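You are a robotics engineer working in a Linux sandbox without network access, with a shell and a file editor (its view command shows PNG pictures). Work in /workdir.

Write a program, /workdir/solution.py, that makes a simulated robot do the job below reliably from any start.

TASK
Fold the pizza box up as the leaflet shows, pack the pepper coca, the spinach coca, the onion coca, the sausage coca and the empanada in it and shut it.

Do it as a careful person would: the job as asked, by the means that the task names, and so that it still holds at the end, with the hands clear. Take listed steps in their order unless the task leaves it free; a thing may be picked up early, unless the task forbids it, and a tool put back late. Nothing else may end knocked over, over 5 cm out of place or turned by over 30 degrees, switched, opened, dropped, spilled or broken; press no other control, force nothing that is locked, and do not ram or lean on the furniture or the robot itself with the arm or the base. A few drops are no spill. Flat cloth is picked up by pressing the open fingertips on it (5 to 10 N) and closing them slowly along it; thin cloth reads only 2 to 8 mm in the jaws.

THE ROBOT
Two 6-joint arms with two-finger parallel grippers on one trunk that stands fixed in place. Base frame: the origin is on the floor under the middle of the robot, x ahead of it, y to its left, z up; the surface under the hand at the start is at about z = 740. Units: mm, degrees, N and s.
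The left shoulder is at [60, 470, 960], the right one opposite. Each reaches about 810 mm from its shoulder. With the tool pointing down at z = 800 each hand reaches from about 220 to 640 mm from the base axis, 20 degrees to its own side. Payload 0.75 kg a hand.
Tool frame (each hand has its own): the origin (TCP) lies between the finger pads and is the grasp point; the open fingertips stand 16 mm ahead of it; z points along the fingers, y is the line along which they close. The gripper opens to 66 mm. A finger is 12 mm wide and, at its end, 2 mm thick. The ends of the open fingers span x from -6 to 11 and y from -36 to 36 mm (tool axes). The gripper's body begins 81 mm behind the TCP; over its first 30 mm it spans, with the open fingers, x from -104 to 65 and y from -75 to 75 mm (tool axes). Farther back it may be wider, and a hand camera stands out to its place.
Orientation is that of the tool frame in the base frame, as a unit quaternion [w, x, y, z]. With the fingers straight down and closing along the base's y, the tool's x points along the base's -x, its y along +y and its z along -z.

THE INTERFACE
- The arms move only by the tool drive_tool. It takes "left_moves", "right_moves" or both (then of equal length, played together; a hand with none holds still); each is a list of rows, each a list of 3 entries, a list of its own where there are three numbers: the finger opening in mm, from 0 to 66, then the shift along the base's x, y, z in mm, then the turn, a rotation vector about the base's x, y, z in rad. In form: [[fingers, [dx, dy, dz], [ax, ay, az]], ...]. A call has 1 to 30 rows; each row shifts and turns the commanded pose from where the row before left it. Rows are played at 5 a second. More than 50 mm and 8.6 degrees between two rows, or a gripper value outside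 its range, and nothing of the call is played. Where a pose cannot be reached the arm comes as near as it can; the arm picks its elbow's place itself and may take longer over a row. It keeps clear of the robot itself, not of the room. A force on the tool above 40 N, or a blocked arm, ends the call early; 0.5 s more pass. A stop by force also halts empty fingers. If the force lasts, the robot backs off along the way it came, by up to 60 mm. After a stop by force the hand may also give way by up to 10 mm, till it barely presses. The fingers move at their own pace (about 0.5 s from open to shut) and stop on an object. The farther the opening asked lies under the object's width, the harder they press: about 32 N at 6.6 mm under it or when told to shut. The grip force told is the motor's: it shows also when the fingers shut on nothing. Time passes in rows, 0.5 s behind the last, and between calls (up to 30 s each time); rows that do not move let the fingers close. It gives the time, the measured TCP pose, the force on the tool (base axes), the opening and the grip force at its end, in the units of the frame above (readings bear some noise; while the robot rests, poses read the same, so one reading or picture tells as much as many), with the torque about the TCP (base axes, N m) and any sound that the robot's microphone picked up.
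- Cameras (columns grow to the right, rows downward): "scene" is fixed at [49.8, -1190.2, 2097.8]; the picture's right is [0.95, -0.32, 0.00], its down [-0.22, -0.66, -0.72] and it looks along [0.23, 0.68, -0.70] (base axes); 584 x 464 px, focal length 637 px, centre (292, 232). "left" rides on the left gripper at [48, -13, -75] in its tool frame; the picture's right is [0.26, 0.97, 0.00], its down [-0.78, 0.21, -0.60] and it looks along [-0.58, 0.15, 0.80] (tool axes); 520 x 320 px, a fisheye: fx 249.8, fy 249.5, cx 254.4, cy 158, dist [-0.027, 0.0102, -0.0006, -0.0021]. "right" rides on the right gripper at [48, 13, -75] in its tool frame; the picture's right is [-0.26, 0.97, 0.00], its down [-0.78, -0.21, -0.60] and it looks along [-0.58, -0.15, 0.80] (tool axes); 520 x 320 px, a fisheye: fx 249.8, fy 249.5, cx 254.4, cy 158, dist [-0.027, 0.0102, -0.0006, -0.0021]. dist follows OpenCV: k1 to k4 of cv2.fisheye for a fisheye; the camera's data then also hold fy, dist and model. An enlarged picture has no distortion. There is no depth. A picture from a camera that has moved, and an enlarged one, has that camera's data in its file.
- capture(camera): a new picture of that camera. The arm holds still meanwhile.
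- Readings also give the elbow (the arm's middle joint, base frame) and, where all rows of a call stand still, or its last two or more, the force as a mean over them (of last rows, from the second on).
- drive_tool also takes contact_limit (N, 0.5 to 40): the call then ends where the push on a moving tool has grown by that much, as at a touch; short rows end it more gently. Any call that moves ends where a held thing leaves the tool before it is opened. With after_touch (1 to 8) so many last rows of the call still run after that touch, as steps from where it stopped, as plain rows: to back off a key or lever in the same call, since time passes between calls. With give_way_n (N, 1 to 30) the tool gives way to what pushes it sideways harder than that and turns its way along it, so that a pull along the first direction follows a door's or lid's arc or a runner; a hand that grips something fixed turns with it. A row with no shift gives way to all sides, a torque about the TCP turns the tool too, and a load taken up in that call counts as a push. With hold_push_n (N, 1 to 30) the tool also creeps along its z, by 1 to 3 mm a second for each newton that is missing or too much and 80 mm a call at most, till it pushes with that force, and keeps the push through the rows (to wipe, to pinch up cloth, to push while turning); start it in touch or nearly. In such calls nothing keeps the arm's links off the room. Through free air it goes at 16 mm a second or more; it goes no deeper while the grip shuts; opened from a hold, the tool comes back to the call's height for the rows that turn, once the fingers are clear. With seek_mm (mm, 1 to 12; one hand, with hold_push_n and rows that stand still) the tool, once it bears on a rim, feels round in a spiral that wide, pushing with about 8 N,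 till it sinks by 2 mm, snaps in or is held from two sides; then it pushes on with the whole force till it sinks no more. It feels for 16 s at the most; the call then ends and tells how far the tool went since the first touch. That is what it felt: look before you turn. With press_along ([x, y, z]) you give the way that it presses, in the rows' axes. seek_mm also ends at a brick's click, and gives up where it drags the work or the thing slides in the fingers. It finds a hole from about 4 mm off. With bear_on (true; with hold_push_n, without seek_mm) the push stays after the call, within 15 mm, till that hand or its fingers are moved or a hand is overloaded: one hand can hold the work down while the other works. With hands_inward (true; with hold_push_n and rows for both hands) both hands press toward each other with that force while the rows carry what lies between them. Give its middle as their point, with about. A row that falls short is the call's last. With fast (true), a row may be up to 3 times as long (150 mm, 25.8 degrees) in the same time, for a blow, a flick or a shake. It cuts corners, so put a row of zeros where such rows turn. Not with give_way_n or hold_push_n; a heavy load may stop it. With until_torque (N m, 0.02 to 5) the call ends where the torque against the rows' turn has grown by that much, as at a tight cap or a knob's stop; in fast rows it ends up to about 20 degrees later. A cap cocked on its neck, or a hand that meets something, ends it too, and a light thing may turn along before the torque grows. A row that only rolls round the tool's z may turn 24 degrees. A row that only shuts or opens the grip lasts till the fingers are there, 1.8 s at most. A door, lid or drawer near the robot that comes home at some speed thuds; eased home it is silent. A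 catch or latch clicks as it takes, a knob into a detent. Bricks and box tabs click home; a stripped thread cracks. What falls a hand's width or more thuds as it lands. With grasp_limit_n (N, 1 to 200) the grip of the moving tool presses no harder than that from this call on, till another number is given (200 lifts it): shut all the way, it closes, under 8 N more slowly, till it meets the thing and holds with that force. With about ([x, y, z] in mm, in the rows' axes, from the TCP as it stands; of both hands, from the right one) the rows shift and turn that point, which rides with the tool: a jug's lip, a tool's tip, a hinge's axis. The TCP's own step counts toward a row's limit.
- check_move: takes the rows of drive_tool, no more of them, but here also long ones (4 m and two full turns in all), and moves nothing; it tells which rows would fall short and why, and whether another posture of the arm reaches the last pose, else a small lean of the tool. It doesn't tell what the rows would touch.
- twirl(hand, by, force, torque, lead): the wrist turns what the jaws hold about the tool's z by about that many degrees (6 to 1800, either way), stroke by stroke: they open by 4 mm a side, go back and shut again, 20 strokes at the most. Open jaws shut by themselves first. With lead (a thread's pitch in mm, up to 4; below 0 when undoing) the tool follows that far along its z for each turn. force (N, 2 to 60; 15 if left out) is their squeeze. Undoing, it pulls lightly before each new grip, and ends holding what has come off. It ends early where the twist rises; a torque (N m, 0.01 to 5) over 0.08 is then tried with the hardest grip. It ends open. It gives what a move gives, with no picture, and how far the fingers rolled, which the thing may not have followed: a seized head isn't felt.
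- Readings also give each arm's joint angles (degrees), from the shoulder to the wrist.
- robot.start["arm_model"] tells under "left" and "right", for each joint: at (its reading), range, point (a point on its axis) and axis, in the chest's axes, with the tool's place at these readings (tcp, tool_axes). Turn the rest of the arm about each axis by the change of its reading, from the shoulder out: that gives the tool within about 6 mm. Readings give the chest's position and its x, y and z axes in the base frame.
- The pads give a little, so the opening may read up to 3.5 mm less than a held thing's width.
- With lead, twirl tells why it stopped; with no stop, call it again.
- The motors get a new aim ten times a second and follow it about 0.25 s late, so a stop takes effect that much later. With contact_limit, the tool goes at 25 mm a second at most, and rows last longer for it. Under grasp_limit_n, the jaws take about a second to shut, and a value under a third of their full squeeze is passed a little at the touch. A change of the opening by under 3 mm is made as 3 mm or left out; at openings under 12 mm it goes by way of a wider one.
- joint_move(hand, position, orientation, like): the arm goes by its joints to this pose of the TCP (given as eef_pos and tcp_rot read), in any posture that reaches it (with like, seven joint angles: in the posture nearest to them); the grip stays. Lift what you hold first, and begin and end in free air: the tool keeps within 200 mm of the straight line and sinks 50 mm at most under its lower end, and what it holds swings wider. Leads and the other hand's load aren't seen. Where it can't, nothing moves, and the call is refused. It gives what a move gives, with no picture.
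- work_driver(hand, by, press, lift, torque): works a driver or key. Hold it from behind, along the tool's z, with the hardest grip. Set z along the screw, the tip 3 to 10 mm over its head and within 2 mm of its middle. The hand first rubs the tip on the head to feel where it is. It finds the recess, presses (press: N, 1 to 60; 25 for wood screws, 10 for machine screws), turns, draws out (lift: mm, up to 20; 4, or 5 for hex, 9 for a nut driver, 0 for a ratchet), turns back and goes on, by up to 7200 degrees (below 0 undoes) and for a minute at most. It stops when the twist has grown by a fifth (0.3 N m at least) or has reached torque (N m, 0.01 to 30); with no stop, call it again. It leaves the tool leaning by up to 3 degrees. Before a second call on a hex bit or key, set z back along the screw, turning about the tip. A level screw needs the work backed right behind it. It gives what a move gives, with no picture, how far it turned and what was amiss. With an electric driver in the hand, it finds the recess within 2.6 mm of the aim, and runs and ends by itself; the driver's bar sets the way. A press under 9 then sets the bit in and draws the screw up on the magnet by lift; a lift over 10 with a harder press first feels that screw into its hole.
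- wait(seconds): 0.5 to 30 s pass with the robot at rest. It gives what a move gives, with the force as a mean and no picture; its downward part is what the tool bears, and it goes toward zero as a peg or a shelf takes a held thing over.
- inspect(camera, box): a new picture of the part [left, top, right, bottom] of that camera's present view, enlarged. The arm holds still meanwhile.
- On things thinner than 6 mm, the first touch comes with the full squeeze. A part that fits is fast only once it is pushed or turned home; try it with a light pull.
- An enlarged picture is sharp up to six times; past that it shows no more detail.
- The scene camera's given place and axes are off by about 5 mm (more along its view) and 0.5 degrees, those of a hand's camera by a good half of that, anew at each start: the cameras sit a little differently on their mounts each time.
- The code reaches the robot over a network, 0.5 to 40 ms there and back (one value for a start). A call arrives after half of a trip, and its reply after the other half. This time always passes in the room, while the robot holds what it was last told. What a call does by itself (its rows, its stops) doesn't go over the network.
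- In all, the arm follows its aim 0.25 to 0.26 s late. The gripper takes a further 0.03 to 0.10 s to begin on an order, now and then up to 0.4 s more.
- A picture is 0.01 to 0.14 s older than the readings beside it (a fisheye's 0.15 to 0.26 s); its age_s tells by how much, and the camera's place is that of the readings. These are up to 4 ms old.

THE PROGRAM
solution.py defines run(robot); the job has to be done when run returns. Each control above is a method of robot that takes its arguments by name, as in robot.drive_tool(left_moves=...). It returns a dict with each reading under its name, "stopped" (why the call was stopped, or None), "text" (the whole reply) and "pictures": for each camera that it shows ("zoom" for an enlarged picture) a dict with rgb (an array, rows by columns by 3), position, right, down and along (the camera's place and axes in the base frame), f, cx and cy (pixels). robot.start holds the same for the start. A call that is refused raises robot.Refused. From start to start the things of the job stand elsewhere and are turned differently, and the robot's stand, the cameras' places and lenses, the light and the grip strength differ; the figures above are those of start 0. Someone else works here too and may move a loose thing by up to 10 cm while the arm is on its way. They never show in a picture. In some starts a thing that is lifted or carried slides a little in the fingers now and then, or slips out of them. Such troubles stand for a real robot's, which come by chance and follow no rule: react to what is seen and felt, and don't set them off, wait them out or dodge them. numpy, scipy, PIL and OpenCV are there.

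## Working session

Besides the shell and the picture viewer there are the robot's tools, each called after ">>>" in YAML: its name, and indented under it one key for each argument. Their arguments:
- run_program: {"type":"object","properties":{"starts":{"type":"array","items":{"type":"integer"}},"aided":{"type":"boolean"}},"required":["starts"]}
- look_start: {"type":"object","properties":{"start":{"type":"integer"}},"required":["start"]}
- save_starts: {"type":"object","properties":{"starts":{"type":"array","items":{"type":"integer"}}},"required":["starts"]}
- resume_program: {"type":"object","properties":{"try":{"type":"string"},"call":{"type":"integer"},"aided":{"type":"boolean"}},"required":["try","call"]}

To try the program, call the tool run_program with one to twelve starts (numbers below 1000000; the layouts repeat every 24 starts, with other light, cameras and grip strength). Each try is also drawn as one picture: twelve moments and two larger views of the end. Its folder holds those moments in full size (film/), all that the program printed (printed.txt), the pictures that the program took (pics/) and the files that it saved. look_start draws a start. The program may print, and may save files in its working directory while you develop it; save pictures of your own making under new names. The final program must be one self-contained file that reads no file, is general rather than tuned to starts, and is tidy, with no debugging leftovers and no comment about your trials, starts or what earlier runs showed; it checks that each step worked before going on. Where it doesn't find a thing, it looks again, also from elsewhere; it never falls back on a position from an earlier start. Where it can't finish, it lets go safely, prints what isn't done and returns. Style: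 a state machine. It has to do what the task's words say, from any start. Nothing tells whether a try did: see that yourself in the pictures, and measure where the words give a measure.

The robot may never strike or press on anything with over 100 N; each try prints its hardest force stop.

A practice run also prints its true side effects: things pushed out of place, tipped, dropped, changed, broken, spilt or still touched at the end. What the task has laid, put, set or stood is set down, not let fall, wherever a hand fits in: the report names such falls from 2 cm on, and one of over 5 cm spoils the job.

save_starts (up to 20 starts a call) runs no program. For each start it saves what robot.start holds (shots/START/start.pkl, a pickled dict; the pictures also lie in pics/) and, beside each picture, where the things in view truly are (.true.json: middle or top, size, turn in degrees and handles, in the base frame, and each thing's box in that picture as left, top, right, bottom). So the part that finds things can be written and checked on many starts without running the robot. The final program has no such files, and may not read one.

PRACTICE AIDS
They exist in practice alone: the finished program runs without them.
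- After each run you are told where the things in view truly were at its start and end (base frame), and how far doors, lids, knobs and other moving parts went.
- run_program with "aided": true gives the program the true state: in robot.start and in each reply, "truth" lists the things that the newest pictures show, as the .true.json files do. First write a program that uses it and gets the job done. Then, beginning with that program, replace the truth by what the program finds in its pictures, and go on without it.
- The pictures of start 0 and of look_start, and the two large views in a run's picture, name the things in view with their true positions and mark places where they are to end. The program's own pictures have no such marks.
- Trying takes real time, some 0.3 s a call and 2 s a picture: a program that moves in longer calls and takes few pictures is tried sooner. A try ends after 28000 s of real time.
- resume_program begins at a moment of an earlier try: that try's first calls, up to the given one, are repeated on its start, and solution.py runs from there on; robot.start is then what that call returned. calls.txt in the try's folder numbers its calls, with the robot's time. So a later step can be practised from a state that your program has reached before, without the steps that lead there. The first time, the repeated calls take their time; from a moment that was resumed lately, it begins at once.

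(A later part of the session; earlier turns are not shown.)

```bash
cd /workdir; for f in geom model fold plan drag tray ear front lid e30; do echo "#### $f"; cat dev/$f.py; done | cut -c1-400 | head -c 29000
```

```text
#### geom
from scipy.spatial import cKDTree
def _box(x,y,z,s=12):
    ax=[np.linspace(a,b,max(2,int((b-a)/s)+2)) for a,b in (x,y,z)]
    G=np.stack(np.meshgrid(*ax),-1).reshape(-1,3)
    m=np.zeros(len(G),bool)
    for i,(a,b) in enumerate((x,y,z)): m|=(G[:,i]==a)|(G[:,i]==b)
    return G[m]
def fingers(w):
    P=[]
    for sg in (1,-1):
        for d in np.linspace(0,97,14):
            t=min(d,60); xa,xb=-4-t*.36,8+t*.36; yi=w/2+max(0,d-25)*.1; yo=w/2+2+t*.37
            for x in np.linspace(xa,xb,3 if d<30 else 5): P+=[[x,sg*yi,16-d],[x,sg*yo,16-d]]
    return np.array(P)
BODY={h:np.r_[_box((-22,22),(-75,75),(-111,-81)),_box((-33,33),(-30,30),(-111,-81)),_box((36,62),(s*13-12,s*13+12),(-88,-63)),_box((-104,-40),(-21,21),(-150,-95)),_box((-35,28),(-22,22),(-215,-111))] for h,s in (('left',-1),('right',1))}
def armcloud(h,kin,q,w):
    p,R,J=kin.fk(q); P=np.r_[fingers(w),BODY[h]]@R.T+p
    Rr=np.eye(3); t=np.zeros(3)
    for i in range(2):
        Ri=rv(kin.ax[i]*rad(q[i]-kin.at[i])); t=t+Rr@(kin.pt[i]-Ri@kin.pt[i]); Rr=Rr@Ri
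    el=Rr@kin.pt[2]+t; wr=p-R[:,2]*200; d=unit(wr-el); a=unit(np.cross(d,Z)); b=np.cross(a,d)
    ring=np.array([a*np.cos(t)+b*np.sin(t) for t in np.arange(8)*np.pi/4])*32
    return np.r_[P,(np.linspace(el,wr+d*15,14)[:,None]+ring).reshape(-1,3)]
def platform_gap(P):
    return np.sqrt(np.maximum(P[:,0]-170,0)**2+np.maximum(np.maximum(P[:,2]-833,770-P[:,2]),0)**2).min()
def gap(A,B): return cKDTree(A).query(B)[0].min()
#### model
def _mirror(P): return [(-u,v) for u,v in P[::-1]]
def _both(P): return P+_mirror(P)
_EAR=[(104.5,88.2),(150.9,88.2),(150.9,127),(141,146.8),(104.5,146.8)]
_WING=[(97,149),(108,152),(116,159),(124,169),(132,182),(139,196),(139,292.5),(97,308)]
PANELS={'base':(None,None,None,_both([(101.5,-91.5),(101.5,91.5)])),
 'front wall':('base',(0,-91.5),(0,-1),_both([(102,-142.7),(102,-91.5)])),
 'wall top':('front wall',(0,-142.7),(0,-1),_both([(98,-149.2),(98,-142.7)])),
 'inner wall':('wall top',(0,-149.2),(0,-1),_both([(95,-199.8),(98,-149.2)])),
 'back wall':('base',(0,91.5),(0,1),_both([(102,91.5),(102,142.7)])),
 'lid':('back wall',(0,142.7),(0,1),_both([(97,142.7),(97,315.6)])),
 'lid flap':('lid',(0,315.6),(0,1),_both([(92,315.6),(80,357.6)]))}
for _n,_s in (('right',1),('left',-1)):
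    _m=lambda P:P if _s>0 else _mirror(P)
    PANELS[_n+' side']=('base',(_s*101.5,0),(_s,0),_m([(101.5,-88.2),(152.7,-88.2),(152.7,88.2),(101.5,88.2)]))
    PANELS[_n+' back ear']=(_n+' side',(_s*127,88.2),(0,1),_m(_EAR))
    PANELS[_n+' front ear']=(_n+' side',(_s*127,-88.2),(0,-1),_m([(u,-v) for u,v in _EAR[::-1]]))
    PANELS[_n+' lid wing']=('lid',(_s*97,230),(_s,0),_m(_WING))
def panel(A,name):
    "the pose that takes the flat blank's middle plane to this panel's, in the box's frame"
    parent,at,out,_=PANELS[name]
    if parent is None: return Z*1.5,np.eye(3)
    P=np.array([*at,0.]); R=rv(np.cross([*out,0.],Z)*rad(A.get(name,0))); return mul(panel(A,parent),(P-R@P,R))
def _fill(poly,step=6):
    P=np.array(poly,np.float32); G=np.stack(np.meshgrid(*[np.arange(a,b,step) for a,b in zip(P.min(0),P.max(0))]),-1).reshape(-1,2)
    G=[p for p in G if cv2.pointPolygonTest(P,(float(p[0]),float(p[1])),False)>0]+[q for a,b in zip(P,np.roll(P,1,0)) for q in np.linspace(a,b,int(np.linalg.norm(a-b)/3)+2)]
    return np.c_[np.array(G),np.zeros(len(G))]
FILL={n:_fill(p[3]) for n,p in PANELS.items()}
def card_cloud(b,A,skip=()):
    T={n:mul(b,panel(A,n)) for n in PANELS if n not in skip}; return np.concatenate([FILL[n]@R.T+p for n,(p,R) in T.items()])
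def angles(g): return {n:t['now'] for n,t in g.T.items() if 'now' in t}
def on(b,A,name,uv,d,flip,w=0,k=0,z=0):
    "the tool's pose that holds a panel by its faces, fingertips at uv, pointing along d (flat blank's axes)"
    R=frame(np.r_[d,0.] if len(d)==2 else d,Z*flip); return mul(b,mul(panel(A,name),(tipto([*uv,z],R,k*flip*w/2),R)))
def hand_cloud(h,T,w): return np.r_[fingers(w),BODY[h]]@T[1].T+T[0]
#### fold
FAKE=False; QUIET=True
def bite_path(L,d,a0,tmax,goal):
    "(tilt, opening, squeeze, flap angle) with one fingertip anchored d inside the crease"
    A=np.array([-d,1.5]); e=lambda a:np.array([np.cos(rad(a)),np.sin(rad(a))])
    edge=lambda a:L*e(a)+1.5*e(a-90)-A
    hc=max(edge(a0)[1],-2.4); out=[]; a=a0; t=0
    while a0<36 and t<tmax:
        a+=2; D=edge(a); t=np.degrees(np.arctan2(D[1],D[0])-np.arcsin(hc/np.linalg.norm(D)))
        out.append((t,D@e(t)-.09*max(hc,0),4,a))
    if a0>=36 or a-t>40:
        while a<min(goal,tmax+84):
            a+=2; D=edge(a); t=t if a0<36 else min(tmax,tmax*(a-a0)/max(104-a0,20)); out.append((t,min(66,D@e(t)-.09*(D@e(t+90))),1.5,a))
        if d>.74*L:
            r=(A+out[-1][1]*e(t))@e(a)
            while a<goal:
                a+=2; D=r*e(a)+1.5*e(a-90)-A; t=np.degrees(np.arctan2(D[1],D[0]))
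                if edge(a)@e(t)-.09*(edge(a)@e(t+90))*-1<1: break
                out.append((t,np.linalg.norm(D),1.5,a))
    return out
def thin(path,dt=4,dw=3.2):
    out=[path[0]]
    for p in path[1:-1]:
        if abs(p[0]-out[-1][0])>=dt or abs(p[1]-out[-1][1])>=dw: out.append(p)
    return out+[path[-1]]
def bear(g,h,want,most=33,side=0):
    "press down until the arm reads about this force"
    a=g.a[h]; N=-a.force[2]
    for k in range(3):
        F=a.F(); e=np.sqrt(max(want**2-F[:2]@F[:2],100))-F[2]; N1=np.clip(N+.8*e,8,most)
        if abs(N1-N)<2 or FAKE: break
        N=N1; g.mv(h,(None,None,None,-Z*N+side))
    return N
class Fold:
    def __init__(s,g,h,hinge,out,L,name,lean0=0):
        s.g=g; s.h=h; s.a=g.a[h]; s.hinge=hinge; s.out=np.array(out,float); s.L=L; s.name=name; s.lean0=lean0; s.skew=6 if lean0 else 0; s.frame()
    def frame(s):
        g=s.g; s.o=g.B@s.out; s.ax=np.cross(s.o,Z); s.H=g.W(*s.hinge,0); d=outward(s.h,s.H)
        z=lean(s.ax*np.sign(s.ax@d),s.lean0); s.R0=frame(z,s.o)
        if s.R0[:,0]@-d<0: s.R0=frame(z,-s.o)
        s.so=np.sign(s.R0[:,1]@s.o); k=-1 if s.R0[2,0]>0 else 1; s.xc=2.5+5*k*min(1,s.lean0/3)
        s.R0=rv(-Z*rad(s.skew)*np.sign(np.cross(Z,s.R0[:,0]*k)@s.o))@s.R0
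    def R(s,t): return rv(s.ax*rad(t))@s.R0
    def at(s,I,t,w,sq=0,F=None): return tipto(I,s.R(t),-s.so*w/2,s.xc),s.R(t),max(w-sq,0),F
    def angle(s): T=s.g.T; return T[s.name]['now']+(T['wall top']['now'] if s.name=='inner wall' else 0)
    def W(s): return s.g.r[s.h+'_width']
    def tips(s): p,R=s.a.pose(); return [p+R@[s.xc,k*s.so*s.W()/2,16] for k in(-1,1)]
    def say(s,tag):
        if not FAKE: s.txt+=f" |{tag} {s.angle():.0f} {s.W():.0f} {s.g.r[s.h+'_grip_force']:.0f} {np.linalg.norm(s.a.F()):.0f}"
    def land(s,d,t0,hov,first):
        g,h=s.g,s.h; s.frame(); s.txt=f'd{d:.0f}'
        if first: g.fly(h,*s.at(s.H-s.o*d+Z*70,t0,66)[:3]); g.e.loosen(4,2); g.look(h)
        g.truebox(); s.frame(); I=s.H-s.o*d+Z*3
        g.mv(h,s.at(I+Z*hov,t0,66),free=True); g.mv(h,s.at(I+Z*hov,t0,66),s.at(I+Z*6,t0,66),free=True,step=12)
        g.mv(h,s.at(I,t0,66),(None,None,None,-Z*12),step=3,grasp_limit_n=200); return I
    def load(s,want,most):
        F=s.a.F(); e=np.sqrt(max(want**2-F[:2]@F[:2],100))-F[2]; s.N=np.clip(s.N+np.clip(.8*e,-8,8),8,most); return -Z*s.N-s.o*2
    def leave(s,I,t,w,a):
        g,h=s.g,s.h; n=max(int((66-w)/6),3); g.mv(h,(None,None,None,-Z*6)); s.a.frozen=None
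        d=np.r_[HOME[:2],740]+rv(Z*rad(HOME[2]))@g.B.T@(I-g.C)-I; d*=min(1,14/max(np.linalg.norm(d),1e-6)); I=I+d
        g.mv(h,s.at(I,t,w)[:2]+(None,-Z*6+d/5),*[s.at(I,t+(10-t)*(k/n)**2,w+(66-w)*min(1,k/(n-1))) for k in range(1,n+1)],(None,None,None,[0,0,0]),s.at(I+Z*15,5,66),turn=8,step=15,late=True)
        g.mv(h,s.at(I+Z*(s.L*np.sin(rad(min(90,.63*a)))+10),0,66),free=True)
        if FAKE: return .63*a-10.5
        print(g.n,s.txt,f'r{s.angle():.0f}',*map(int,g.T['pizza box']['centre'][:2]),int(g.T['pizza box']['yaw'])); return s.angle()
    def pry(s,first=False,tmax=38):
        g,h,a=s.g,s.h,s.a; t=-3.3; I=s.land(62.5-s.L,t,14,first); a.freeze(s.at(I,t,62.5),s.at(I,16,62.5)); s.N=20; F=-Z*20-s.o*2
        g.mv(h,s.at(I,t,66,0,F),s.at(I,t,62.5,6,F),(None,),(None,),late=True); g.mv(h,(None,None,None,s.load(31,34)))
        for al in (3,9,14,18,22,26,31,37,44,52):
            I=np.r_[s.tips()[0][:2],743]; w=s.W(); d=max(w+2-s.L,0); t1=np.degrees(np.arctan2(s.L*np.sin(rad(al))-3,s.L*np.cos(rad(al))+d))+.5
            if t1>tmax+3 or w<s.L-9: break
            t=min(t1,tmax); g.mv(h,s.at(I,t,w,min(11,6+al/3),s.load(31 if al<19 else 27,34)),turn=4); s.say('')
            if al>3 and g.r[h+'_grip_force']<3 and not FAKE: break
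        return s.leave(I,t,s.W(),al)
    def bite(s,a0,goal=160,tmax=40,first=False,hold=0):
        g,h=s.g,s.h; d=min(66-s.L*np.cos(rad(a0))-1.5*np.sin(rad(a0))-3.5,s.L+2); t0=-1.5; s.N=16
        I=s.land(d,t0,max(12,s.L*np.sin(rad(a0))+10),first); path=thin(bite_path(s.L,d,a0,tmax,goal))
        g.mv(h,(None,None,None,-Z*16),s.at(I,t0,path[0][1],7 if a0<36 else 1.5,-Z*16-s.o*2),(None,),late=True)
        for k in range(0,len(path),4):
            F=s.load(28,22); part=path[k:k+4]
            g.mv(h,*[s.at(I,t,w,1.5+a/40 if sq<2 else 5 if a-t>36 else 11,F) for t,w,sq,a in part],turn=8,late=part[0][2]<2)
        g.mv(h,(None,),(None,)); s.say(f'{path[-1][3]:.0f}')
        if hold: g.note(g.robot.wait(seconds=hold)); g.n+=1; s.say('held')
        return s.leave(I,*path[-1][:2],path[-1][3])
    def run(s,goal=160,enough=80,most=9,a=0):
        for k in range(most):
            try: a=s.pry(k==0) if a<8 else s.bite(a,goal,first=k==0)
            except Abort: print(s.txt); s.g.mv(s.h,(None,None,66),(None,),(s.a.aim()[0]+Z*70,s.R(0)),free=True); a=s.angle()
            if a>enough: break
        release(s.g,s.h,50); return a
#### plan
HULL=np.array([[x,y,z] for x in(-22,22) for y in(-75,75) for z in(-111,-96,-81)]+[[x,y,z] for x in(-104,-40) for y in(-21,21) for z in(-150,-122,-95)]+[[62,y,z] for y in(-25,25) for z in(-88,-63)],float)
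def margin(a,poses,why=False):
    "how comfortably the arm holds these poses, in a row; below 0 it cannot"
    q=None; M=[]
    for p,R,*_ in poses:
        q,e=a.kin.solve(p,R,q); r=q-a.dq(); P=HULL@R.T+p
        gap=np.hypot(np.maximum(P[:,0]-170,0),np.maximum(P[:,2]-833,0)).min()
        M.append([(67-r[1])/5,(r[2]-20)/8,(r[4]-14)/8,(120-r[4])/5,(165-abs(r[3]))/10,(165-abs(r[5]))/10,(gap-8)/6,(P[:,2].min()-752)/6,(1-e)*5 if e>1 else 9])
    M=np.min(M,0)
    return (M.min(),['shoulder','elbow','sing','wrist','roll3','roll5','platform','table','reach'][M.argmin()]) if why else M.min()
def fold_poses(f):
    f.frame(); return [f.at(f.H-f.o*d+Z*3,t,w) for d,t,w in((10,0,66),(10,20,60),(10,40,57),(46,40,35),(46,20,60),(46,0,66))]
def best_fold(g,mid,out,L,name,span,hands=SH,say=False):
    out=np.array(out,float); al=np.cross(Z,out)[:2]; best=[]
    for h in hands:
        for k in (0,-.5,.5,-1,1):
            for ln in (6,12,18):
                f=Fold(g,h,np.array(mid)+al*k*span,out,L,name,ln); m,w=margin(g.a[h],fold_poses(f),True)
                best.append((min(m,1.2)-ln/40-abs(k)/5,len(best),f,m,w))
    _,_,f,m,w=max(best)
    if say: print(name,f.h,f.hinge,f.lean0,round(m,1),w)
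    return f,m
FOLDS={'right side':((101.5,0),X,51.2,65),'left side':((-101.5,0),-X,51.2,65),'right lid wing':((97,245),X,42,35),'left lid wing':((-97,245),-X,42,35),'lid flap':((0,315.6),Y,42,55)}
def fold(g,name,**k):
    mid,out,L,span=FOLDS[name]; return best_fold(g,mid,out,L,name,span,**k)
#### drag
def best_press(g,h,spots,boxes,w=0):
    best=[]
    for uv in spots:
        for a in (0,12,24,36):
            P=[np.array([b[0],b[1],743.])+rv(Z*rad(b[2]))@[*uv,0] for b in boxes]; R=natural(h,np.mean(P,0),a)
            m=margin(g.a[h],[(tipto(p,R),R) for p in P]); best.append((min(m,1.5)-a/40-len(best)/100,len(best),uv,R))
    return max(best)[2:]
def drag(g,goal,N=9):
    b0=g.e.x[24:].copy(); goal=np.array(goal,float); goal[2]=b0[2]+(goal[2]-b0[2]+180)%360-180
    if np.linalg.norm((goal-b0)*[1,1,3])<8: return
    front='left' if g.V[1]<0 else 'right'; S={}
    for h,spots in ((front,[(0,-70),(60,-70),(-60,-70),(0,-120),(60,-120),(-60,-120)]),(other(front),[(0,230),(60,230),(-60,230),(0,290),(60,290),(-60,290)])):
        S[h]=best_press(g,h,spots,(b0,goal))
    def at(h,k,z=0):
        b=b0+(goal-b0)*k; return tipto(np.array([b[0],b[1],743.+z])+rv(Z*rad(b[2]))@[*S[h][0],0],S[h][1])
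    both=lambda f,**kw:g.go(**{h:f(h) for h in SH},**kw)
    both(lambda h:[(at(h,0,90),S[h][1],0),(at(h,0,25),)],free=True,step=45,turn=8); both(lambda h:[(at(h,0,6),)],step=10,free=True)
    both(lambda h:[(at(h,0,-1),),(None,None,None,-Z*N)],step=4)
    far=max(np.linalg.norm(at(h,1)-at(h,0)) for h in SH); n=int(far/8)+2
    push=lambda h:unit(at(h,1)-at(h,0))*N*.5*min(1,np.linalg.norm(at(h,1)-at(h,0))/10)-Z*N
    both(lambda h:[(at(h,k/n,-1),None,None,push(h)) for k in range(1,n+1)]+[(None,)]); g.ang('dragged')
    for _ in range(3):
        if max(np.linalg.norm(g.a[h].miss()[:2]) for h in SH)<3: break
        both(lambda h:[(None,None,None,g.a[h].needed(2,.9,12)),(None,)]); g.ang(f'fix {g.L.miss()} {g.R.miss()}')
    both(lambda h:[(None,None,None,-Z*N),(None,None,None,[0,0,0]),(at(h,1,10),),(at(h,1,120),)],free=True,step=40); g.ang('up')
    if FAKE: g.T['pizza box'].update(centre=[*goal[:2],741],yaw=goal[2])
def park(g,*hands): g.go(**{h:g.a[h].route(PARK[h],DOWN,66) for h in hands},free=True,step=45,turn=8)
#### tray
def posture(a,poses):
    return [a.kin.solve(p,R)[0] for p,R,*_ in poses]
def clouds(a,poses): return np.concatenate([armcloud(a.h,a.kin,q,p[2]) for q,p in zip(posture(a,poses),poses)])
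def hold(g,h,uv,work,want=20):
    "press the base down, leaning clear of the other hand's poses"
    a=g.a[h]; tree=cKDTree(np.concatenate([clouds(g.a[other(h)],[w]) for w in work])); P=g.W(*uv,3); best=[]; d0=outward(h,P)
    for ln in (0,10,20,30):
        for az in (0,-30,30,-60,60):
            for roll in (0,-45,45):
                d=rv(Z*rad(az))@d0; R=frame(lean(d,ln),np.cross(Z,d))@rv(Z*rad(roll)); way=[(tipto(P+Z*90,R),R,0),(tipto(P,R),R,0)]; m=margin(a,way)
                if m>.2: c=tree.query(clouds(a,way[1:]))[0].min(); best.append((min(m,1)+min(c-30,30)/15-ln/60-abs(roll)/300,len(best),R,(ln,az,roll,float(round(m,1)),round(c))))
    _,_,R,info=max(best); print('hold',info); T=tipto(P,R)
    g.fly(h,T+Z*110,R,0); g.mv(h,(T+Z*25,),free=True,step=45); g.mv(h,(T+Z*6,),step=10,free=True)
    g.mv(h,(T,),(None,None,None,-Z*want),step=4)
def side_grip(g,su,v,flip,ln=0,deep=24):
    "the tool's pose, in the box's frame, that pinches a side wall from above"
    sg=rad(ang(g,('right' if su>0 else 'left')+' side',85)); up=np.array([su*np.cos(sg),0,np.sin(sg)]); n=np.array([-su*np.sin(sg),0,np.cos(sg)])
    R=frame(-up*np.cos(rad(ln))+Y*np.sin(rad(ln)),n*flip); return tipto(np.array([su*101.5,v,1.5])+up*(51.2-deep),R),R
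def boxpose(b,z=0): return np.array([b[0],b[1],740.+z]),rv(Z*rad(b[2]))
def pinch(g,h,T,w=40):
    up=-T[1][:,2]; g.fly(h,T[0]+up*90,T[1],w); g.mv(h,(T[0]+up*35,),free=True); g.mv(h,T,step=12); g.mv(h,(None,None,0),(None,),grasp_limit_n=200)
def unpinch(g,h,w=30):
    p,R=g.a[h].aim(); g.mv(h,(None,None,None,[0,0,0]),(None,None,w),(None,),(p-R[:,2]*80,),free=True)
def carry(g,goal):
    g.truebox(); b0=g.e.x[24:].copy(); goal=np.array(goal,float); goal[2]=b0[2]+(goal[2]-b0[2]+180)%360-180; best=[]
    for h in SH:
        for su in(1,-1):
            for flip in(1,-1):
                T=side_grip(g,su,40,flip); best.append((margin(g.a[h],[mul(boxpose(b),T) for b in(b0,goal)]),len(best),h,T))
    m,_,h,T=max(best); pinch(g,h,mul(boxpose(b0),T)); g.mv(h,mul(boxpose(b0,3),T),mul(boxpose(goal,3),T),mul(boxpose(goal),T),step=12,turn=3); g.ang(f'carried {h} {m:.1f} {g.a[h].miss()}'); unpinch(g,h); park(g,h)
#### ear
def turned(pose,P,ax,a): R=rv(unit(ax)*rad(a)); return P+R@(pose[0]-P),R@pose[1]
def ang(g,name,fake=0): return fake if FAKE else g.T[name]['now']
def ear_name(su,sv): return f"{'right' if su>0 else 'left'} {'back' if sv>0 else 'front'} ear"
def ear_path(g,su,sv,flip,r=43,deep=22):
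    sg=rad(ang(g,ear_name(su,sv).split()[0]+' side',85)); up=g.B@[su*np.cos(sg),0,np.sin(sg)]; n=g.B@[-su*np.sin(sg),0,np.cos(sg)]; o=g.V*sv
    P0=g.W(su*101.5,sv*88.2,1.5); R=frame(-up,n*flip); T=(tipto(P0+up*(49.4-deep)+o*r,R),R)
    return lambda e,z=0:turned((T[0]+up*z,R),P0,np.cross(o,n),e)
def ear_plan(g,h,su,sv,e0,goal):
    return max((margin(g.a[h],[ear_path(g,su,sv,f)(e) for e in np.linspace(e0,goal,7)],True),f) for f in(1,-1))
def ear(g,h,su,sv,goal=155,deep=22):
    name=ear_name(su,sv); a=g.a[h]; g.truebox(); e0=ang(g,name); m,flip=ear_plan(g,h,su,sv,e0,goal); f=ear_path(g,su,sv,flip,43-(22-deep)/3,deep); txt=f'{name} {m[0]:.1f}{m[1]}'
    g.fly(h,*f(e0,70),30); g.mv(h,f(e0,32),free=True,step=20); g.mv(h,f(e0),step=10); g.mv(h,(None,None,0),(None,),grasp_limit_n=200)
    for e1 in (40,80,115,goal):
        if e1<=e0: continue
        g.mv(h,*[f(e) for e in np.linspace(e0,e1,6)[1:]],turn=8); e0=e1
        if not FAKE: txt+=f" |{e1} {ang(g,name):.0f} s{ang(g,name.split()[0]+' side'):.0f} w{g.r[h+'_width']:.0f} m{np.linalg.norm(a.miss()):.0f}"
    e1=.63*goal-10; g.mv(h,*[f(e) for e in np.linspace(goal,e1,8)[1:]],turn=8); g.mv(h,(None,None,22),(None,),f(e1,70),free=True); g.ang(txt)
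def ears(g,h,sv,goal=155,deep=22):
    g.truebox(); work=[(*ear_path(g,su,sv,ear_plan(g,h,su,sv,0,155)[1])(e),30) for su in(1,-1) for e in(0,50,100,150)]
    hold(g,other(h),(0,-sv*140),work,20)
    for su in (1,-1): ear(g,h,su,sv,goal,deep)
    park(g,h); release(g,other(h),100); park(g,other(h))
#### front
def side_holder(g,H,work,lift=0,v=50):
    b=boxpose(g.e.x[24:]); tree=cKDTree(np.concatenate([clouds(g.a[other(H)],[w[:3]]) for w in work])); best=[]
    for su in(1,-1):
        for flip in(1,-1):
            for ln in(0,-10,-20):
                T=mul(b,side_grip(g,su,v,flip,ln*np.sign(v))); k=margin(g.a[H],[T,(T[0]+Z*lift,T[1])]); c=tree.query(clouds(g.a[H],[(*T,0)]))[0].min()
                best.append((min(k,1)+min(c-30,30)/15+ln/60-min(ang(g,('right' if su>0 else 'left')+' side',85),90)/2,len(best),T,su,(su,flip,ln,round(k,1),round(c))))
    _,_,T,su,info=max(best); print('holder',info); return T,su
def front(g,h):
    H=other(h); g.truebox(); a=g.a[h]; e=lambda t:np.array([-np.cos(rad(t)),np.sin(rad(t))])
    def tool(vz,t,w,f,F=None,k=1):
        R=frame(lean(Y,t),Y*f); return (*mul(boxpose(g.e.x[24:]),(tipto([0,vz[0]-91.5,vz[1]],R,k*f*w/2),R)),w,F)
    def tip(fw,top,r): return [0,1.5]+51.2*e(fw)+6.5*e(fw+min(top*.6,90))+r*e(fw+top)+2*e(fw+top-90)
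    def under(vz,f): return tool(vz,35,60,f,k=-1)
    def up(f): return [under([0,1.5]+r*e(th),f) for th,r in ((12,90),(25,86),(40,84),(55,84),(70,84),(85,84),(70,84),(55,84),(42,84),(45,125))]
    def one(fw,top,f,N=0): return tool(tip(fw,top,40),36,60,f,-N*g.B@np.r_[0,e(fw+top-90)])
    def two(top,t,f,N=0,sq=0,r=40,push=2):
        I=tip(90,top,r); p,R,w,F=tool(I,t,(I[0]+1.5)/np.cos(rad(t)),f,-N*Z+g.V*push); return p,R,max(w-sq,0),F
    def ways(f): return [[one(30,0,f),one(45,0,f),one(60,0,f),one(75,3,f),one(88,8,f,2)],[one(90,25,f,3),one(90,42,f,3)],[one(90,55,f,4),two(70,33,f,3)],
        [two(85,25,f,4),two(100,15,f,4)],[two(112,8,f,4),two(124,3,f,4,1)],[two(136,0,f,3,2,42),two(148,0,f,3,2,44)],[two(158,0,f,1,3,45,0)]]
    m,f=max((margin(a,up(f)+sum(ways(f),[]),True),f) for f in(1,-1)); W=ways(f); print('roll',m)
    T,su=side_holder(g,H,[W[2][-1],W[4][-1],W[-1][-1]],45); s0=ang(g,('right' if su>0 else 'left')+' side',85)
    g.fly(h,*under((-125,70),f)[:3]); g.mv(h,under((-120,14),f),free=True); g.mv(h,under((-118,4),f),step=6)
    pinch(g,H,T); g.mv(H,(T[0]+Z*45,),step=12); g.ang(f"lifted IW z {g.T['inner wall']['centre'][2]}")
    g.mv(h,under((-93,4),f),step=8); g.mv(H,T,(None,None,None,-Z*8),(*turned(T,g.W(su*101.5,0,1.5),-su*g.V,92-s0),None,-Z*14),step=12); g.ang('under'); g.truebox()
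    g.mv(h,*up(f)[:6],step=12); g.ang('raised'); g.mv(h,*up(f)[6:],step=15); g.ang('back'); g.truebox(); W=ways(f)
    p,R=W[0][0][:2]; g.mv(h,(p-g.V*25+Z*60,R,60),(p-g.V*25,),free=True)
    for k,part in enumerate(W):
        g.mv(h,*part,step=12,late=k>1); g.ang(f"{a.miss()} w{g.r[h+'_width']:.0f} G{g.r[h+'_grip_force']:.0f} F{a.F()}")
    for push,lift in ((0,0),(0,0),(-4,0),(-4,3),(-8,3),(-8,6),(-12,6)):
        w=g.r[h+'_width']; p,R,_,_=tool((-1.5,10),0,w,f,k=-1); g.mv(h,(p,R,0,g.V*push+Z*lift),(None,),(None,),step=5); g.ang(f"sq {a.miss()} w{g.r[h+'_width']:.1f} F{a.F()}")
        if g.r[h+'_width']<10: break
    g.mv(h,(None,None,None,[0,0,0]))
    g.mv(h,(None,None,50),(None,),(None,)); g.ang('open'); g.mv(h,(a.aim()[0]+Z*80,),free=True); unpinch(g,H); park(g,*SH); g.zoom(g.W(0,-60,30),300); g.ang()
#### lid
def here(g): g.truebox(); return boxpose(g.e.x[24:]),angles(g)
def front_grip(g,h,u=0):
    b,A=here(g); C=[on(b,{'front wall':90},'front wall',(u,-91.5-26),(np.sin(rad(ln)),np.cos(rad(ln))),f,z=3.2) for f in(1,-1) for ln in(0,15,-15)]
    return max(C,key=lambda T:min(margin(g.a[h],[T]),2)+T[1][2,2]*-10)
def top_press(g,h):
    g.truebox(); P=g.W(0,-87,55); R=natural(h,P,8); T=tipto(P,R); g.fly(h,T+Z*60,R,0); g.mv(h,(T+Z*8,),free=True); g.mv(h,(T,),(None,None,None,-Z*10),step=4); g.ang('top 10')
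    for N in (20,30): g.mv(h,(None,None,None,-Z*N),(None,)); g.ang(f'top {N} {g.a[h].F()}')
    release(g,h,80); g.ang('released')
def carry2(g,h,goal):
    T=front_grip(g,h); b=boxpose(g.e.x[24:]); T0=mul(inv(b),T); pinch(g,h,T); g.mv(h,(T[0]+Z*3,),mul(boxpose(goal,3),T0),mul(boxpose(goal),T0),step=12,turn=3); g.ang('carried'); unpinch(g,h)
def raise_lid(g,h):
    H=other(h); a=g.a[h]; T=front_grip(g,H); b,A=here(g)
    def tool(v,z,t,f): R=frame(lean(-Y,t),Y*f); return (*mul(b,(tipto([0,v,z],R,f*33),R)),66)
    def held(bw,f,fl=None): return (*on(b,{'back wall':bw,'lid flap':max(0,28-bw) if fl is None else fl},'lid flap',(0,332),(0,-1),f),0)
    m,f=max((margin(a,[tool(364,4,50,f)]+[held(x,f) for x in(14,30,60,90)],True),f) for f in(1,-1)); k=np.sign(tool(364,4,50,f)[1][:,1]@held(14,1)[1][:,1]); print('raise',m)
    g.fly(h,*tool(366,70,50,f)); g.mv(h,tool(366,14,50,f),free=True); g.mv(h,tool(366,5,50,f),step=6)
    pinch(g,H,T); g.mv(H,turned(T,g.W(0,-93,0),g.U,14),step=8,turn=3); g.ang(f"tilted flap z {g.T['lid flap']['centre'][2]}")
    g.mv(h,tool(335,12,55,f),held(13,k)[:2],step=10); g.ang('near'); g.mv(h,(None,None,0),(None,)); g.ang(f"w{g.r[h+'_width']}")
    g.mv(H,T,(None,None,None,-Z*10),step=8,turn=3); g.ang('down')
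    for part in ((20,30,40,50),(60,70,80,90)): g.mv(h,*[held(x,k) for x in part],step=25); g.ang(f'{a.miss()} {a.F()}')
    g.mv(h,*[held(x,k) for x in(80,70,60,50,42)],step=25); unpinch(g,h); g.ang('let go')
def twist(g,h,name,uv,dirs,goal,rest,also=lambda e:{},hold=0):
    b,A=here(g); a=g.a[h]; e0=A[name]; best=[]
    def at(e,d,f,back=0): return on(b,{**A,**also(e),name:e},name,np.array(uv)-back*np.array(d),d,f)
    for i,d in enumerate(dirs):
        for f in(1,-1):
            E=np.linspace(e0,goal,7); m,why=margin(a,[at(e,d,f) for e in E],True)
            c=min(gap(card_cloud(b,{**A,**also(e),name:e},(name,)),hand_cloud(h,at(e,d,f),3)) for e in E[3:]); best.append((min(m,1)+min(c,6)/3-i/10,i,f,(why,round(m,1),round(c))))
    _,i,f,info=max(best); d=dirs[i]; txt=f'{name} {i} {info}'
    g.fly(h,*at(e0,d,f,70),36); g.mv(h,at(e0,d,f,35),free=True,step=20); g.mv(h,at(e0,d,f),step=10); g.mv(h,(None,None,0),(None,),grasp_limit_n=200)
    for e1 in (50,100,goal):
        g.mv(h,*[at(e,d,f) for e in np.linspace(e0,e1,6)[1:]],turn=8); e0=e1; txt+=f" |{e1} {ang(g,name):.0f} w{g.r[h+'_width']:.0f} m{np.linalg.norm(a.miss()):.0f}"
    if hold: g.note(g.robot.wait(seconds=hold)); g.n+=1
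    g.mv(h,*[at(e,d,f) for e in np.linspace(goal,rest,8)[1:]],turn=8); g.mv(h,(None,None,26),(None,),at(rest,d,f,70),free=True); g.ang(txt)
def wing(g,h,su,goal=155):
    twist(g,h,('right' if su>0 else 'left')+' lid wing',(su*128,276),[(-su*np.sin(rad(t)),-np.cos(rad(t))) for t in(0,15,30,40)],goal,.63*goal-10)
def flap(g,h,goal=120):
    A=angles(g); twist(g,h,'lid flap',(0,335),[(np.sin(rad(t)),-np.cos(rad(t))) for t in(0,20,-20,40,-40)],goal,.63*goal-10,lambda e:{'back wall':A['back wall']-(A['back wall']-22)*np.clip((e-60)/50,0,1)})
#### e30
def main(g,robot):
    g.mute=(' ear','side')
    g.stages(('front',0),('top',lambda:top_press(g,'left')),('moved',lambda:carry2(g,'left',(365,70,180))),('lid',lambda:raise_lid(g,'right')),
      ('wing1',lambda:wing(g,'right',1)),('wing2',lambda:wing(g,'right',-1)),('flap',lambda:flap(g,'right')),('park',lambda:(unpinch(g,'left'),park(g,*SH),g.zoom(g.W(0,100,50),450))))
    print(' '*700)
RESUME=('062_start21','front')
```

```bash
cd /workdir; for f in front lid e30; do echo "#### $f"; cat dev/$f.py; done; ls start0/pics runs/063_start21; cat runs/063_start21/printed.txt | head -60
```

```text
#### front
def side_holder(g,H,work,lift=0,v=50):
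    b=boxpose(g.e.x[24:]); tree=cKDTree(np.concatenate([clouds(g.a[other(H)],[w[:3]]) for w in work])); best=[]
    for su in(1,-1):
        for flip in(1,-1):
            for ln in(0,-10,-20):
                T=mul(b,side_grip(g,su,v,flip,ln*np.sign(v))); k=margin(g.a[H],[T,(T[0]+Z*lift,T[1])]); c=tree.query(clouds(g.a[H],[(*T,0)]))[0].min()
                best.append((min(k,1)+min(c-30,30)/15+ln/60-min(ang(g,('right' if su>0 else 'left')+' side',85),90)/2,len(best),T,su,(su,flip,ln,round(k,1),round(c))))
    _,_,T,su,info=max(best); print('holder',info); return T,su
def front(g,h):
    H=other(h); g.truebox(); a=g.a[h]; e=lambda t:np.array([-np.cos(rad(t)),np.sin(rad(t))])
    def tool(vz,t,w,f,F=None,k=1):
        R=frame(lean(Y,t),Y*f); return (*mul(boxpose(g.e.x[24:]),(tipto([0,vz[0]-91.5,vz[1]],R,k*f*w/2),R)),w,F)
    def tip(fw,top,r): return [0,1.5]+51.2*e(fw)+6.5*e(fw+min(top*.6,90))+r*e(fw+top)+2*e(fw+top-90)
    def under(vz,f): return tool(vz,35,60,f,k=-1)
    def up(f): return [under([0,1.5]+r*e(th),f) for th,r in ((12,90),(25,86),(40,84),(55,84),(70,84),(85,84),(70,84),(55,84),(42,84),(45,125))]
    def one(fw,top,f,N=0): return tool(tip(fw,top,40),36,60,f,-N*g.B@np.r_[0,e(fw+top-90)])
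    def two(top,t,f,N=0,sq=0,r=40,push=2):
        I=tip(90,top,r); p,R,w,F=tool(I,t,(I[0]+1.5)/np.cos(rad(t)),f,-N*Z+g.V*push); return p,R,max(w-sq,0),F
    def ways(f): return [[one(30,0,f),one(45,0,f),one(60,0,f),one(75,3,f),one(88,8,f,2)],[one(90,25,f,3),one(90,42,f,3)],[one(90,55,f,4),two(70,33,f,3)],
        [two(85,25,f,4),two(100,15,f,4)],[two(112,8,f,4),two(124,3,f,4,1)],[two(136,0,f,3,2,42),two(148,0,f,3,2,44)],[two(158,0,f,1,3,45,0)]]
    m,f=max((margin(a,up(f)+sum(ways(f),[]),True),f) for f in(1,-1)); W=ways(f); print('roll',m)
    T,su=side_holder(g,H,[W[2][-1],W[4][-1],W[-1][-1]],45); s0=ang(g,('right' if su>0 else 'left')+' side',85)
    g.fly(h,*under((-125,70),f)[:3]); g.mv(h,under((-120,14),f),free=True); g.mv(h,under((-118,4),f),step=6)
    pinch(g,H,T); g.mv(H,(T[0]+Z*45,),step=12); g.ang(f"lifted IW z {g.T['inner wall']['centre'][2]}")
    g.mv(h,under((-93,4),f),step=8); g.mv(H,T,(None,None,None,-Z*8),(*turned(T,g.W(su*101.5,0,1.5),-su*g.V,92-s0),None,-Z*14),step=12); g.ang('under'); g.truebox()
    g.mv(h,*up(f)[:6],step=12); g.ang('raised'); g.mv(h,*up(f)[6:],step=15); g.ang('back'); g.truebox(); W=ways(f)
    p,R=W[0][0][:2]; g.mv(h,(p-g.V*25+Z*60,R,60),(p-g.V*25,),free=True)
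    for k,part in enumerate(W):
        g.mv(h,*part,step=12,late=k>1); g.ang(f"{a.miss()} w{g.r[h+'_width']:.0f} G{g.r[h+'_grip_force']:.0f} F{a.F()}")
    for push,lift in ((0,0),(0,0),(-4,0),(-4,3),(-8,3),(-8,6),(-12,6)):
        w=g.r[h+'_width']; p,R,_,_=tool((-1.5,10),0,w,f,k=-1); g.mv(h,(p,R,0,g.V*push+Z*lift),(None,),(None,),step=5); g.ang(f"sq {a.miss()} w{g.r[h+'_width']:.1f} F{a.F()}")
        if g.r[h+'_width']<10: break
    g.mv(h,(None,None,None,[0,0,0]))
    g.mv(h,(None,None,50),(None,),(None,)); g.ang('open'); g.mv(h,(a.aim()[0]+Z*80,),free=True); unpinch(g,H); park(g,*SH); g.zoom(g.W(0,-60,30),300); g.ang()
#### lid
def here(g): g.truebox(); return boxpose(g.e.x[24:]),angles(g)
def front_grip(g,h,u=0):
    b,A=here(g); C=[on(b,{'front wall':90},'front wall',(u,-91.5-26),(np.sin(rad(ln)),np.cos(rad(ln))),f,z=3.2) for f in(1,-1) for ln in(0,15,-15)]
    return max(C,key=lambda T:min(margin(g.a[h],[T]),2)+T[1][2,2]*-10)
def top_press(g,h):
    g.truebox(); P=g.W(0,-87,55); R=natural(h,P,8); T=tipto(P,R); g.fly(h,T+Z*60,R,0); g.mv(h,(T+Z*8,),free=True); g.mv(h,(T,),(None,None,None,-Z*10),step=4); g.ang('top 10')
    for N in (20,30): g.mv(h,(None,None,None,-Z*N),(None,)); g.ang(f'top {N} {g.a[h].F()}')
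    release(g,h,80); g.ang('released')
def carry2(g,h,goal):
    T=front_grip(g,h); b=boxpose(g.e.x[24:]); T0=mul(inv(b),T); pinch(g,h,T); g.mv(h,(T[0]+Z*3,),mul(boxpose(goal,3),T0),mul(boxpose(goal),T0),step=12,turn=3); g.ang('carried'); unpinch(g,h)
def raise_lid(g,h):
    H=other(h); a=g.a[h]; T=front_grip(g,H); b,A=here(g)
    def tool(v,z,t,f): R=frame(lean(-Y,t),Y*f); return (*mul(b,(tipto([0,v,z],R,f*33),R)),66)
    def held(bw,f,fl=None): return (*on(b,{'back wall':bw,'lid flap':max(0,28-bw) if fl is None else fl},'lid flap',(0,332),(0,-1),f),0)
    m,f=max((margin(a,[tool(364,4,50,f)]+[held(x,f) for x in(14,30,60,90)],True),f) for f in(1,-1)); k=np.sign(tool(364,4,50,f)[1][:,1]@held(14,1)[1][:,1]); print('raise',m)
    g.fly(h,*tool(366,70,50,f)); g.mv(h,tool(366,14,50,f),free=True); g.mv(h,tool(366,5,50,f),step=6)
    pinch(g,H,T); g.mv(H,turned(T,g.W(0,-93,0),g.U,14),step=8,turn=3); g.ang(f"tilted flap z {g.T['lid flap']['centre'][2]}")
    g.mv(h,tool(335,12,55,f),held(13,k)[:2],step=10); g.ang('near'); g.mv(h,(None,None,0),(None,)); g.ang(f"w{g.r[h+'_width']}")
    g.mv(H,T,(None,None,None,-Z*10),step=8,turn=3); g.ang('down')
    for part in ((20,30,40,50),(60,70,80,90)): g.mv(h,*[held(x,k) for x in part],step=25); g.ang(f'{a.miss()} {a.F()}')
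    g.mv(h,*[held(x,k) for x in(80,70,60,50,42)],step=25); unpinch(g,h); g.ang('let go')
def twist(g,h,name,uv,dirs,goal,rest,also=lambda e:{},hold=0):
    b,A=here(g); a=g.a[h]; e0=A[name]; best=[]
    def at(e,d,f,back=0): return on(b,{**A,**also(e),name:e},name,np.array(uv)-back*np.array(d),d,f)
    for i,d in enumerate(dirs):
        for f in(1,-1):
            E=np.linspace(e0,goal,7); m,why=margin(a,[at(e,d,f) for e in E],True)
            c=min(gap(card_cloud(b,{**A,**also(e),name:e},(name,)),hand_cloud(h,at(e,d,f),3)) for e in E[3:]); best.append((min(m,1)+min(c,6)/3-i/10,i,f,(why,round(m,1),round(c))))
    _,i,f,info=max(best); d=dirs[i]; txt=f'{name} {i} {info}'
    g.fly(h,*at(e0,d,f,70),36); g.mv(h,at(e0,d,f,35),free=True,step=20); g.mv(h,at(e0,d,f),step=10); g.mv(h,(None,None,0),(None,),grasp_limit_n=200)
    for e1 in (50,100,goal):
        g.mv(h,*[at(e,d,f) for e in np.linspace(e0,e1,6)[1:]],turn=8); e0=e1; txt+=f" |{e1} {ang(g,name):.0f} w{g.r[h+'_width']:.0f} m{np.linalg.norm(a.miss()):.0f}"
    if hold: g.note(g.robot.wait(seconds=hold)); g.n+=1
    g.mv(h,*[at(e,d,f) for e in np.linspace(goal,rest,8)[1:]],turn=8); g.mv(h,(None,None,26),(None,),at(rest,d,f,70),free=True); g.ang(txt)
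def wing(g,h,su,goal=155):
    twist(g,h,('right' if su>0 else 'left')+' lid wing',(su*128,276),[(-su*np.sin(rad(t)),-np.cos(rad(t))) for t in(0,15,30,40)],goal,.63*goal-10)
def flap(g,h,goal=120):
    A=angles(g); twist(g,h,'lid flap',(0,335),[(np.sin(rad(t)),-np.cos(rad(t))) for t in(0,20,-20,40,-40)],goal,.63*goal-10,lambda e:{'back wall':A['back wall']-(A['back wall']-22)*np.clip((e-60)/50,0,1)})
#### e30
def main(g,robot):
    g.mute=(' ear','side')
    g.stages(('front',0),('top',lambda:top_press(g,'left')),('moved',lambda:carry2(g,'left',(365,70,180))),('lid',lambda:raise_lid(g,'right')),
      ('wing1',lambda:wing(g,'right',1)),('wing2',lambda:wing(g,'right',-1)),('flap',lambda:flap(g,'right')),('park',lambda:(unpinch(g,'left'),park(g,*SH),g.zoom(g.W(0,100,50),450))))
    print(' '*700)
RESUME=('062_start21','front')
runs/063_start21:
calls.txt
film
film.png
log.pkl
marks.pkl
pics
printed.txt
solution.py

start0/pics:
000_left.json
000_left.png
000_right.json
000_right.png
000_scene.json
000_scene.png
SOUND 335 ['heard: click, click']
335 top 10 box 367 9 741 180  FW=90 WT=80 IW=99
336 top 20 [-0.1  2.4 24.4] box 367 9 741 180  FW=90 WT=80 IW=99
337 top 30 [-2.3  4.6 33.5] box 367 9 741 180  FW=90 WT=80 IW=99
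338 released box 367 9 741 180  FW=90 WT=81 IW=98
338 == top box 367 9 741 180  FW=90 WT=81 IW=98
343 carried box 361 69 741 180  FW=90 WT=81 IW=99
344 == moved box 361 69 741 180  FW=90 WT=81 IW=98
raise (np.float64(-7.079359013384083), 'roll5')
352 tilted flap z 793.0 box 361 75 761 -180 13 L=-4 FW=90 WT=82 IW=98
353 near box 361 75 762 -180 13 L=-4 FW=90 WT=82 IW=98
354 w2.8 box 360 75 759 -180 11 FW=90 WT=82 LF=18 IW=98
355 down box 361 71 743 -180 1 L=8 FW=90 WT=82 LF=12 IW=98
356 [-0.9  5.4  5.2] [ 0.1 -0.8 -5.7] box 361 71 746 -180 3 L=36 FW=90 WT=82 LF=-2 IW=98
357 [-1.7  4.4 11.5] [ -9.1 -12.8  -6.6] box 364 70 754 -178 8 L=80 FW=90 WT=82 LF=-10 IW=98
359 let go box 361 71 742 -180  FW=90 WT=82 IW=98
359 == lid box 361 71 742 -180  FW=90 WT=82 IW=98
368 right lid wing 0 ('platform', np.float64(2.2), 1) |50 0 w0 m2 |100 0 w0 m2 |155 0 w0 m3 box 361 71 742 -180  FW=90 WT=82 IW=98
368 == wing1 box 361 71 742 -180  FW=90 WT=82 IW=98
377 left lid wing 1 ('roll5', np.float64(1.9), 2) |50 46 w2 m4 |100 98 w2 m2 |155 141 w4 m9 box 360 70 741 180  LLW=73 FW=90 WT=82 LF=-2 IW=98
377 == wing2 box 360 70 741 180  LLW=73 FW=90 WT=82 LF=-2 IW=98
386 lid flap 2 ('sing', np.float64(-0.4), 13) |50 48 w2 m3 |100 95 w2 m5 |120 114 w2 m5 box 360 70 741 -180  L=31 FW=90 WT=83 LF=57 IW=98
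386 == flap box 360 70 741 -180  L=31 FW=90 WT=83 LF=57 IW=98
389 == park box 360 70 741 -180  L=31 FW=90 WT=82 LF=57 IW=97
                                                                                                                                                                                                                                                                                                                                                                                                                                                                                                                                                                                                                                                                                                                            
                                                                                                                                                                                                                                                                                                                                                                                                                                                                                                                                                                                                                                                                                                                                                                                                                                                                                                                                                                                                                                                                                                                                                                                                                                                                                                                                                                                                                                                                                                                                                                                                                                       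                         
```

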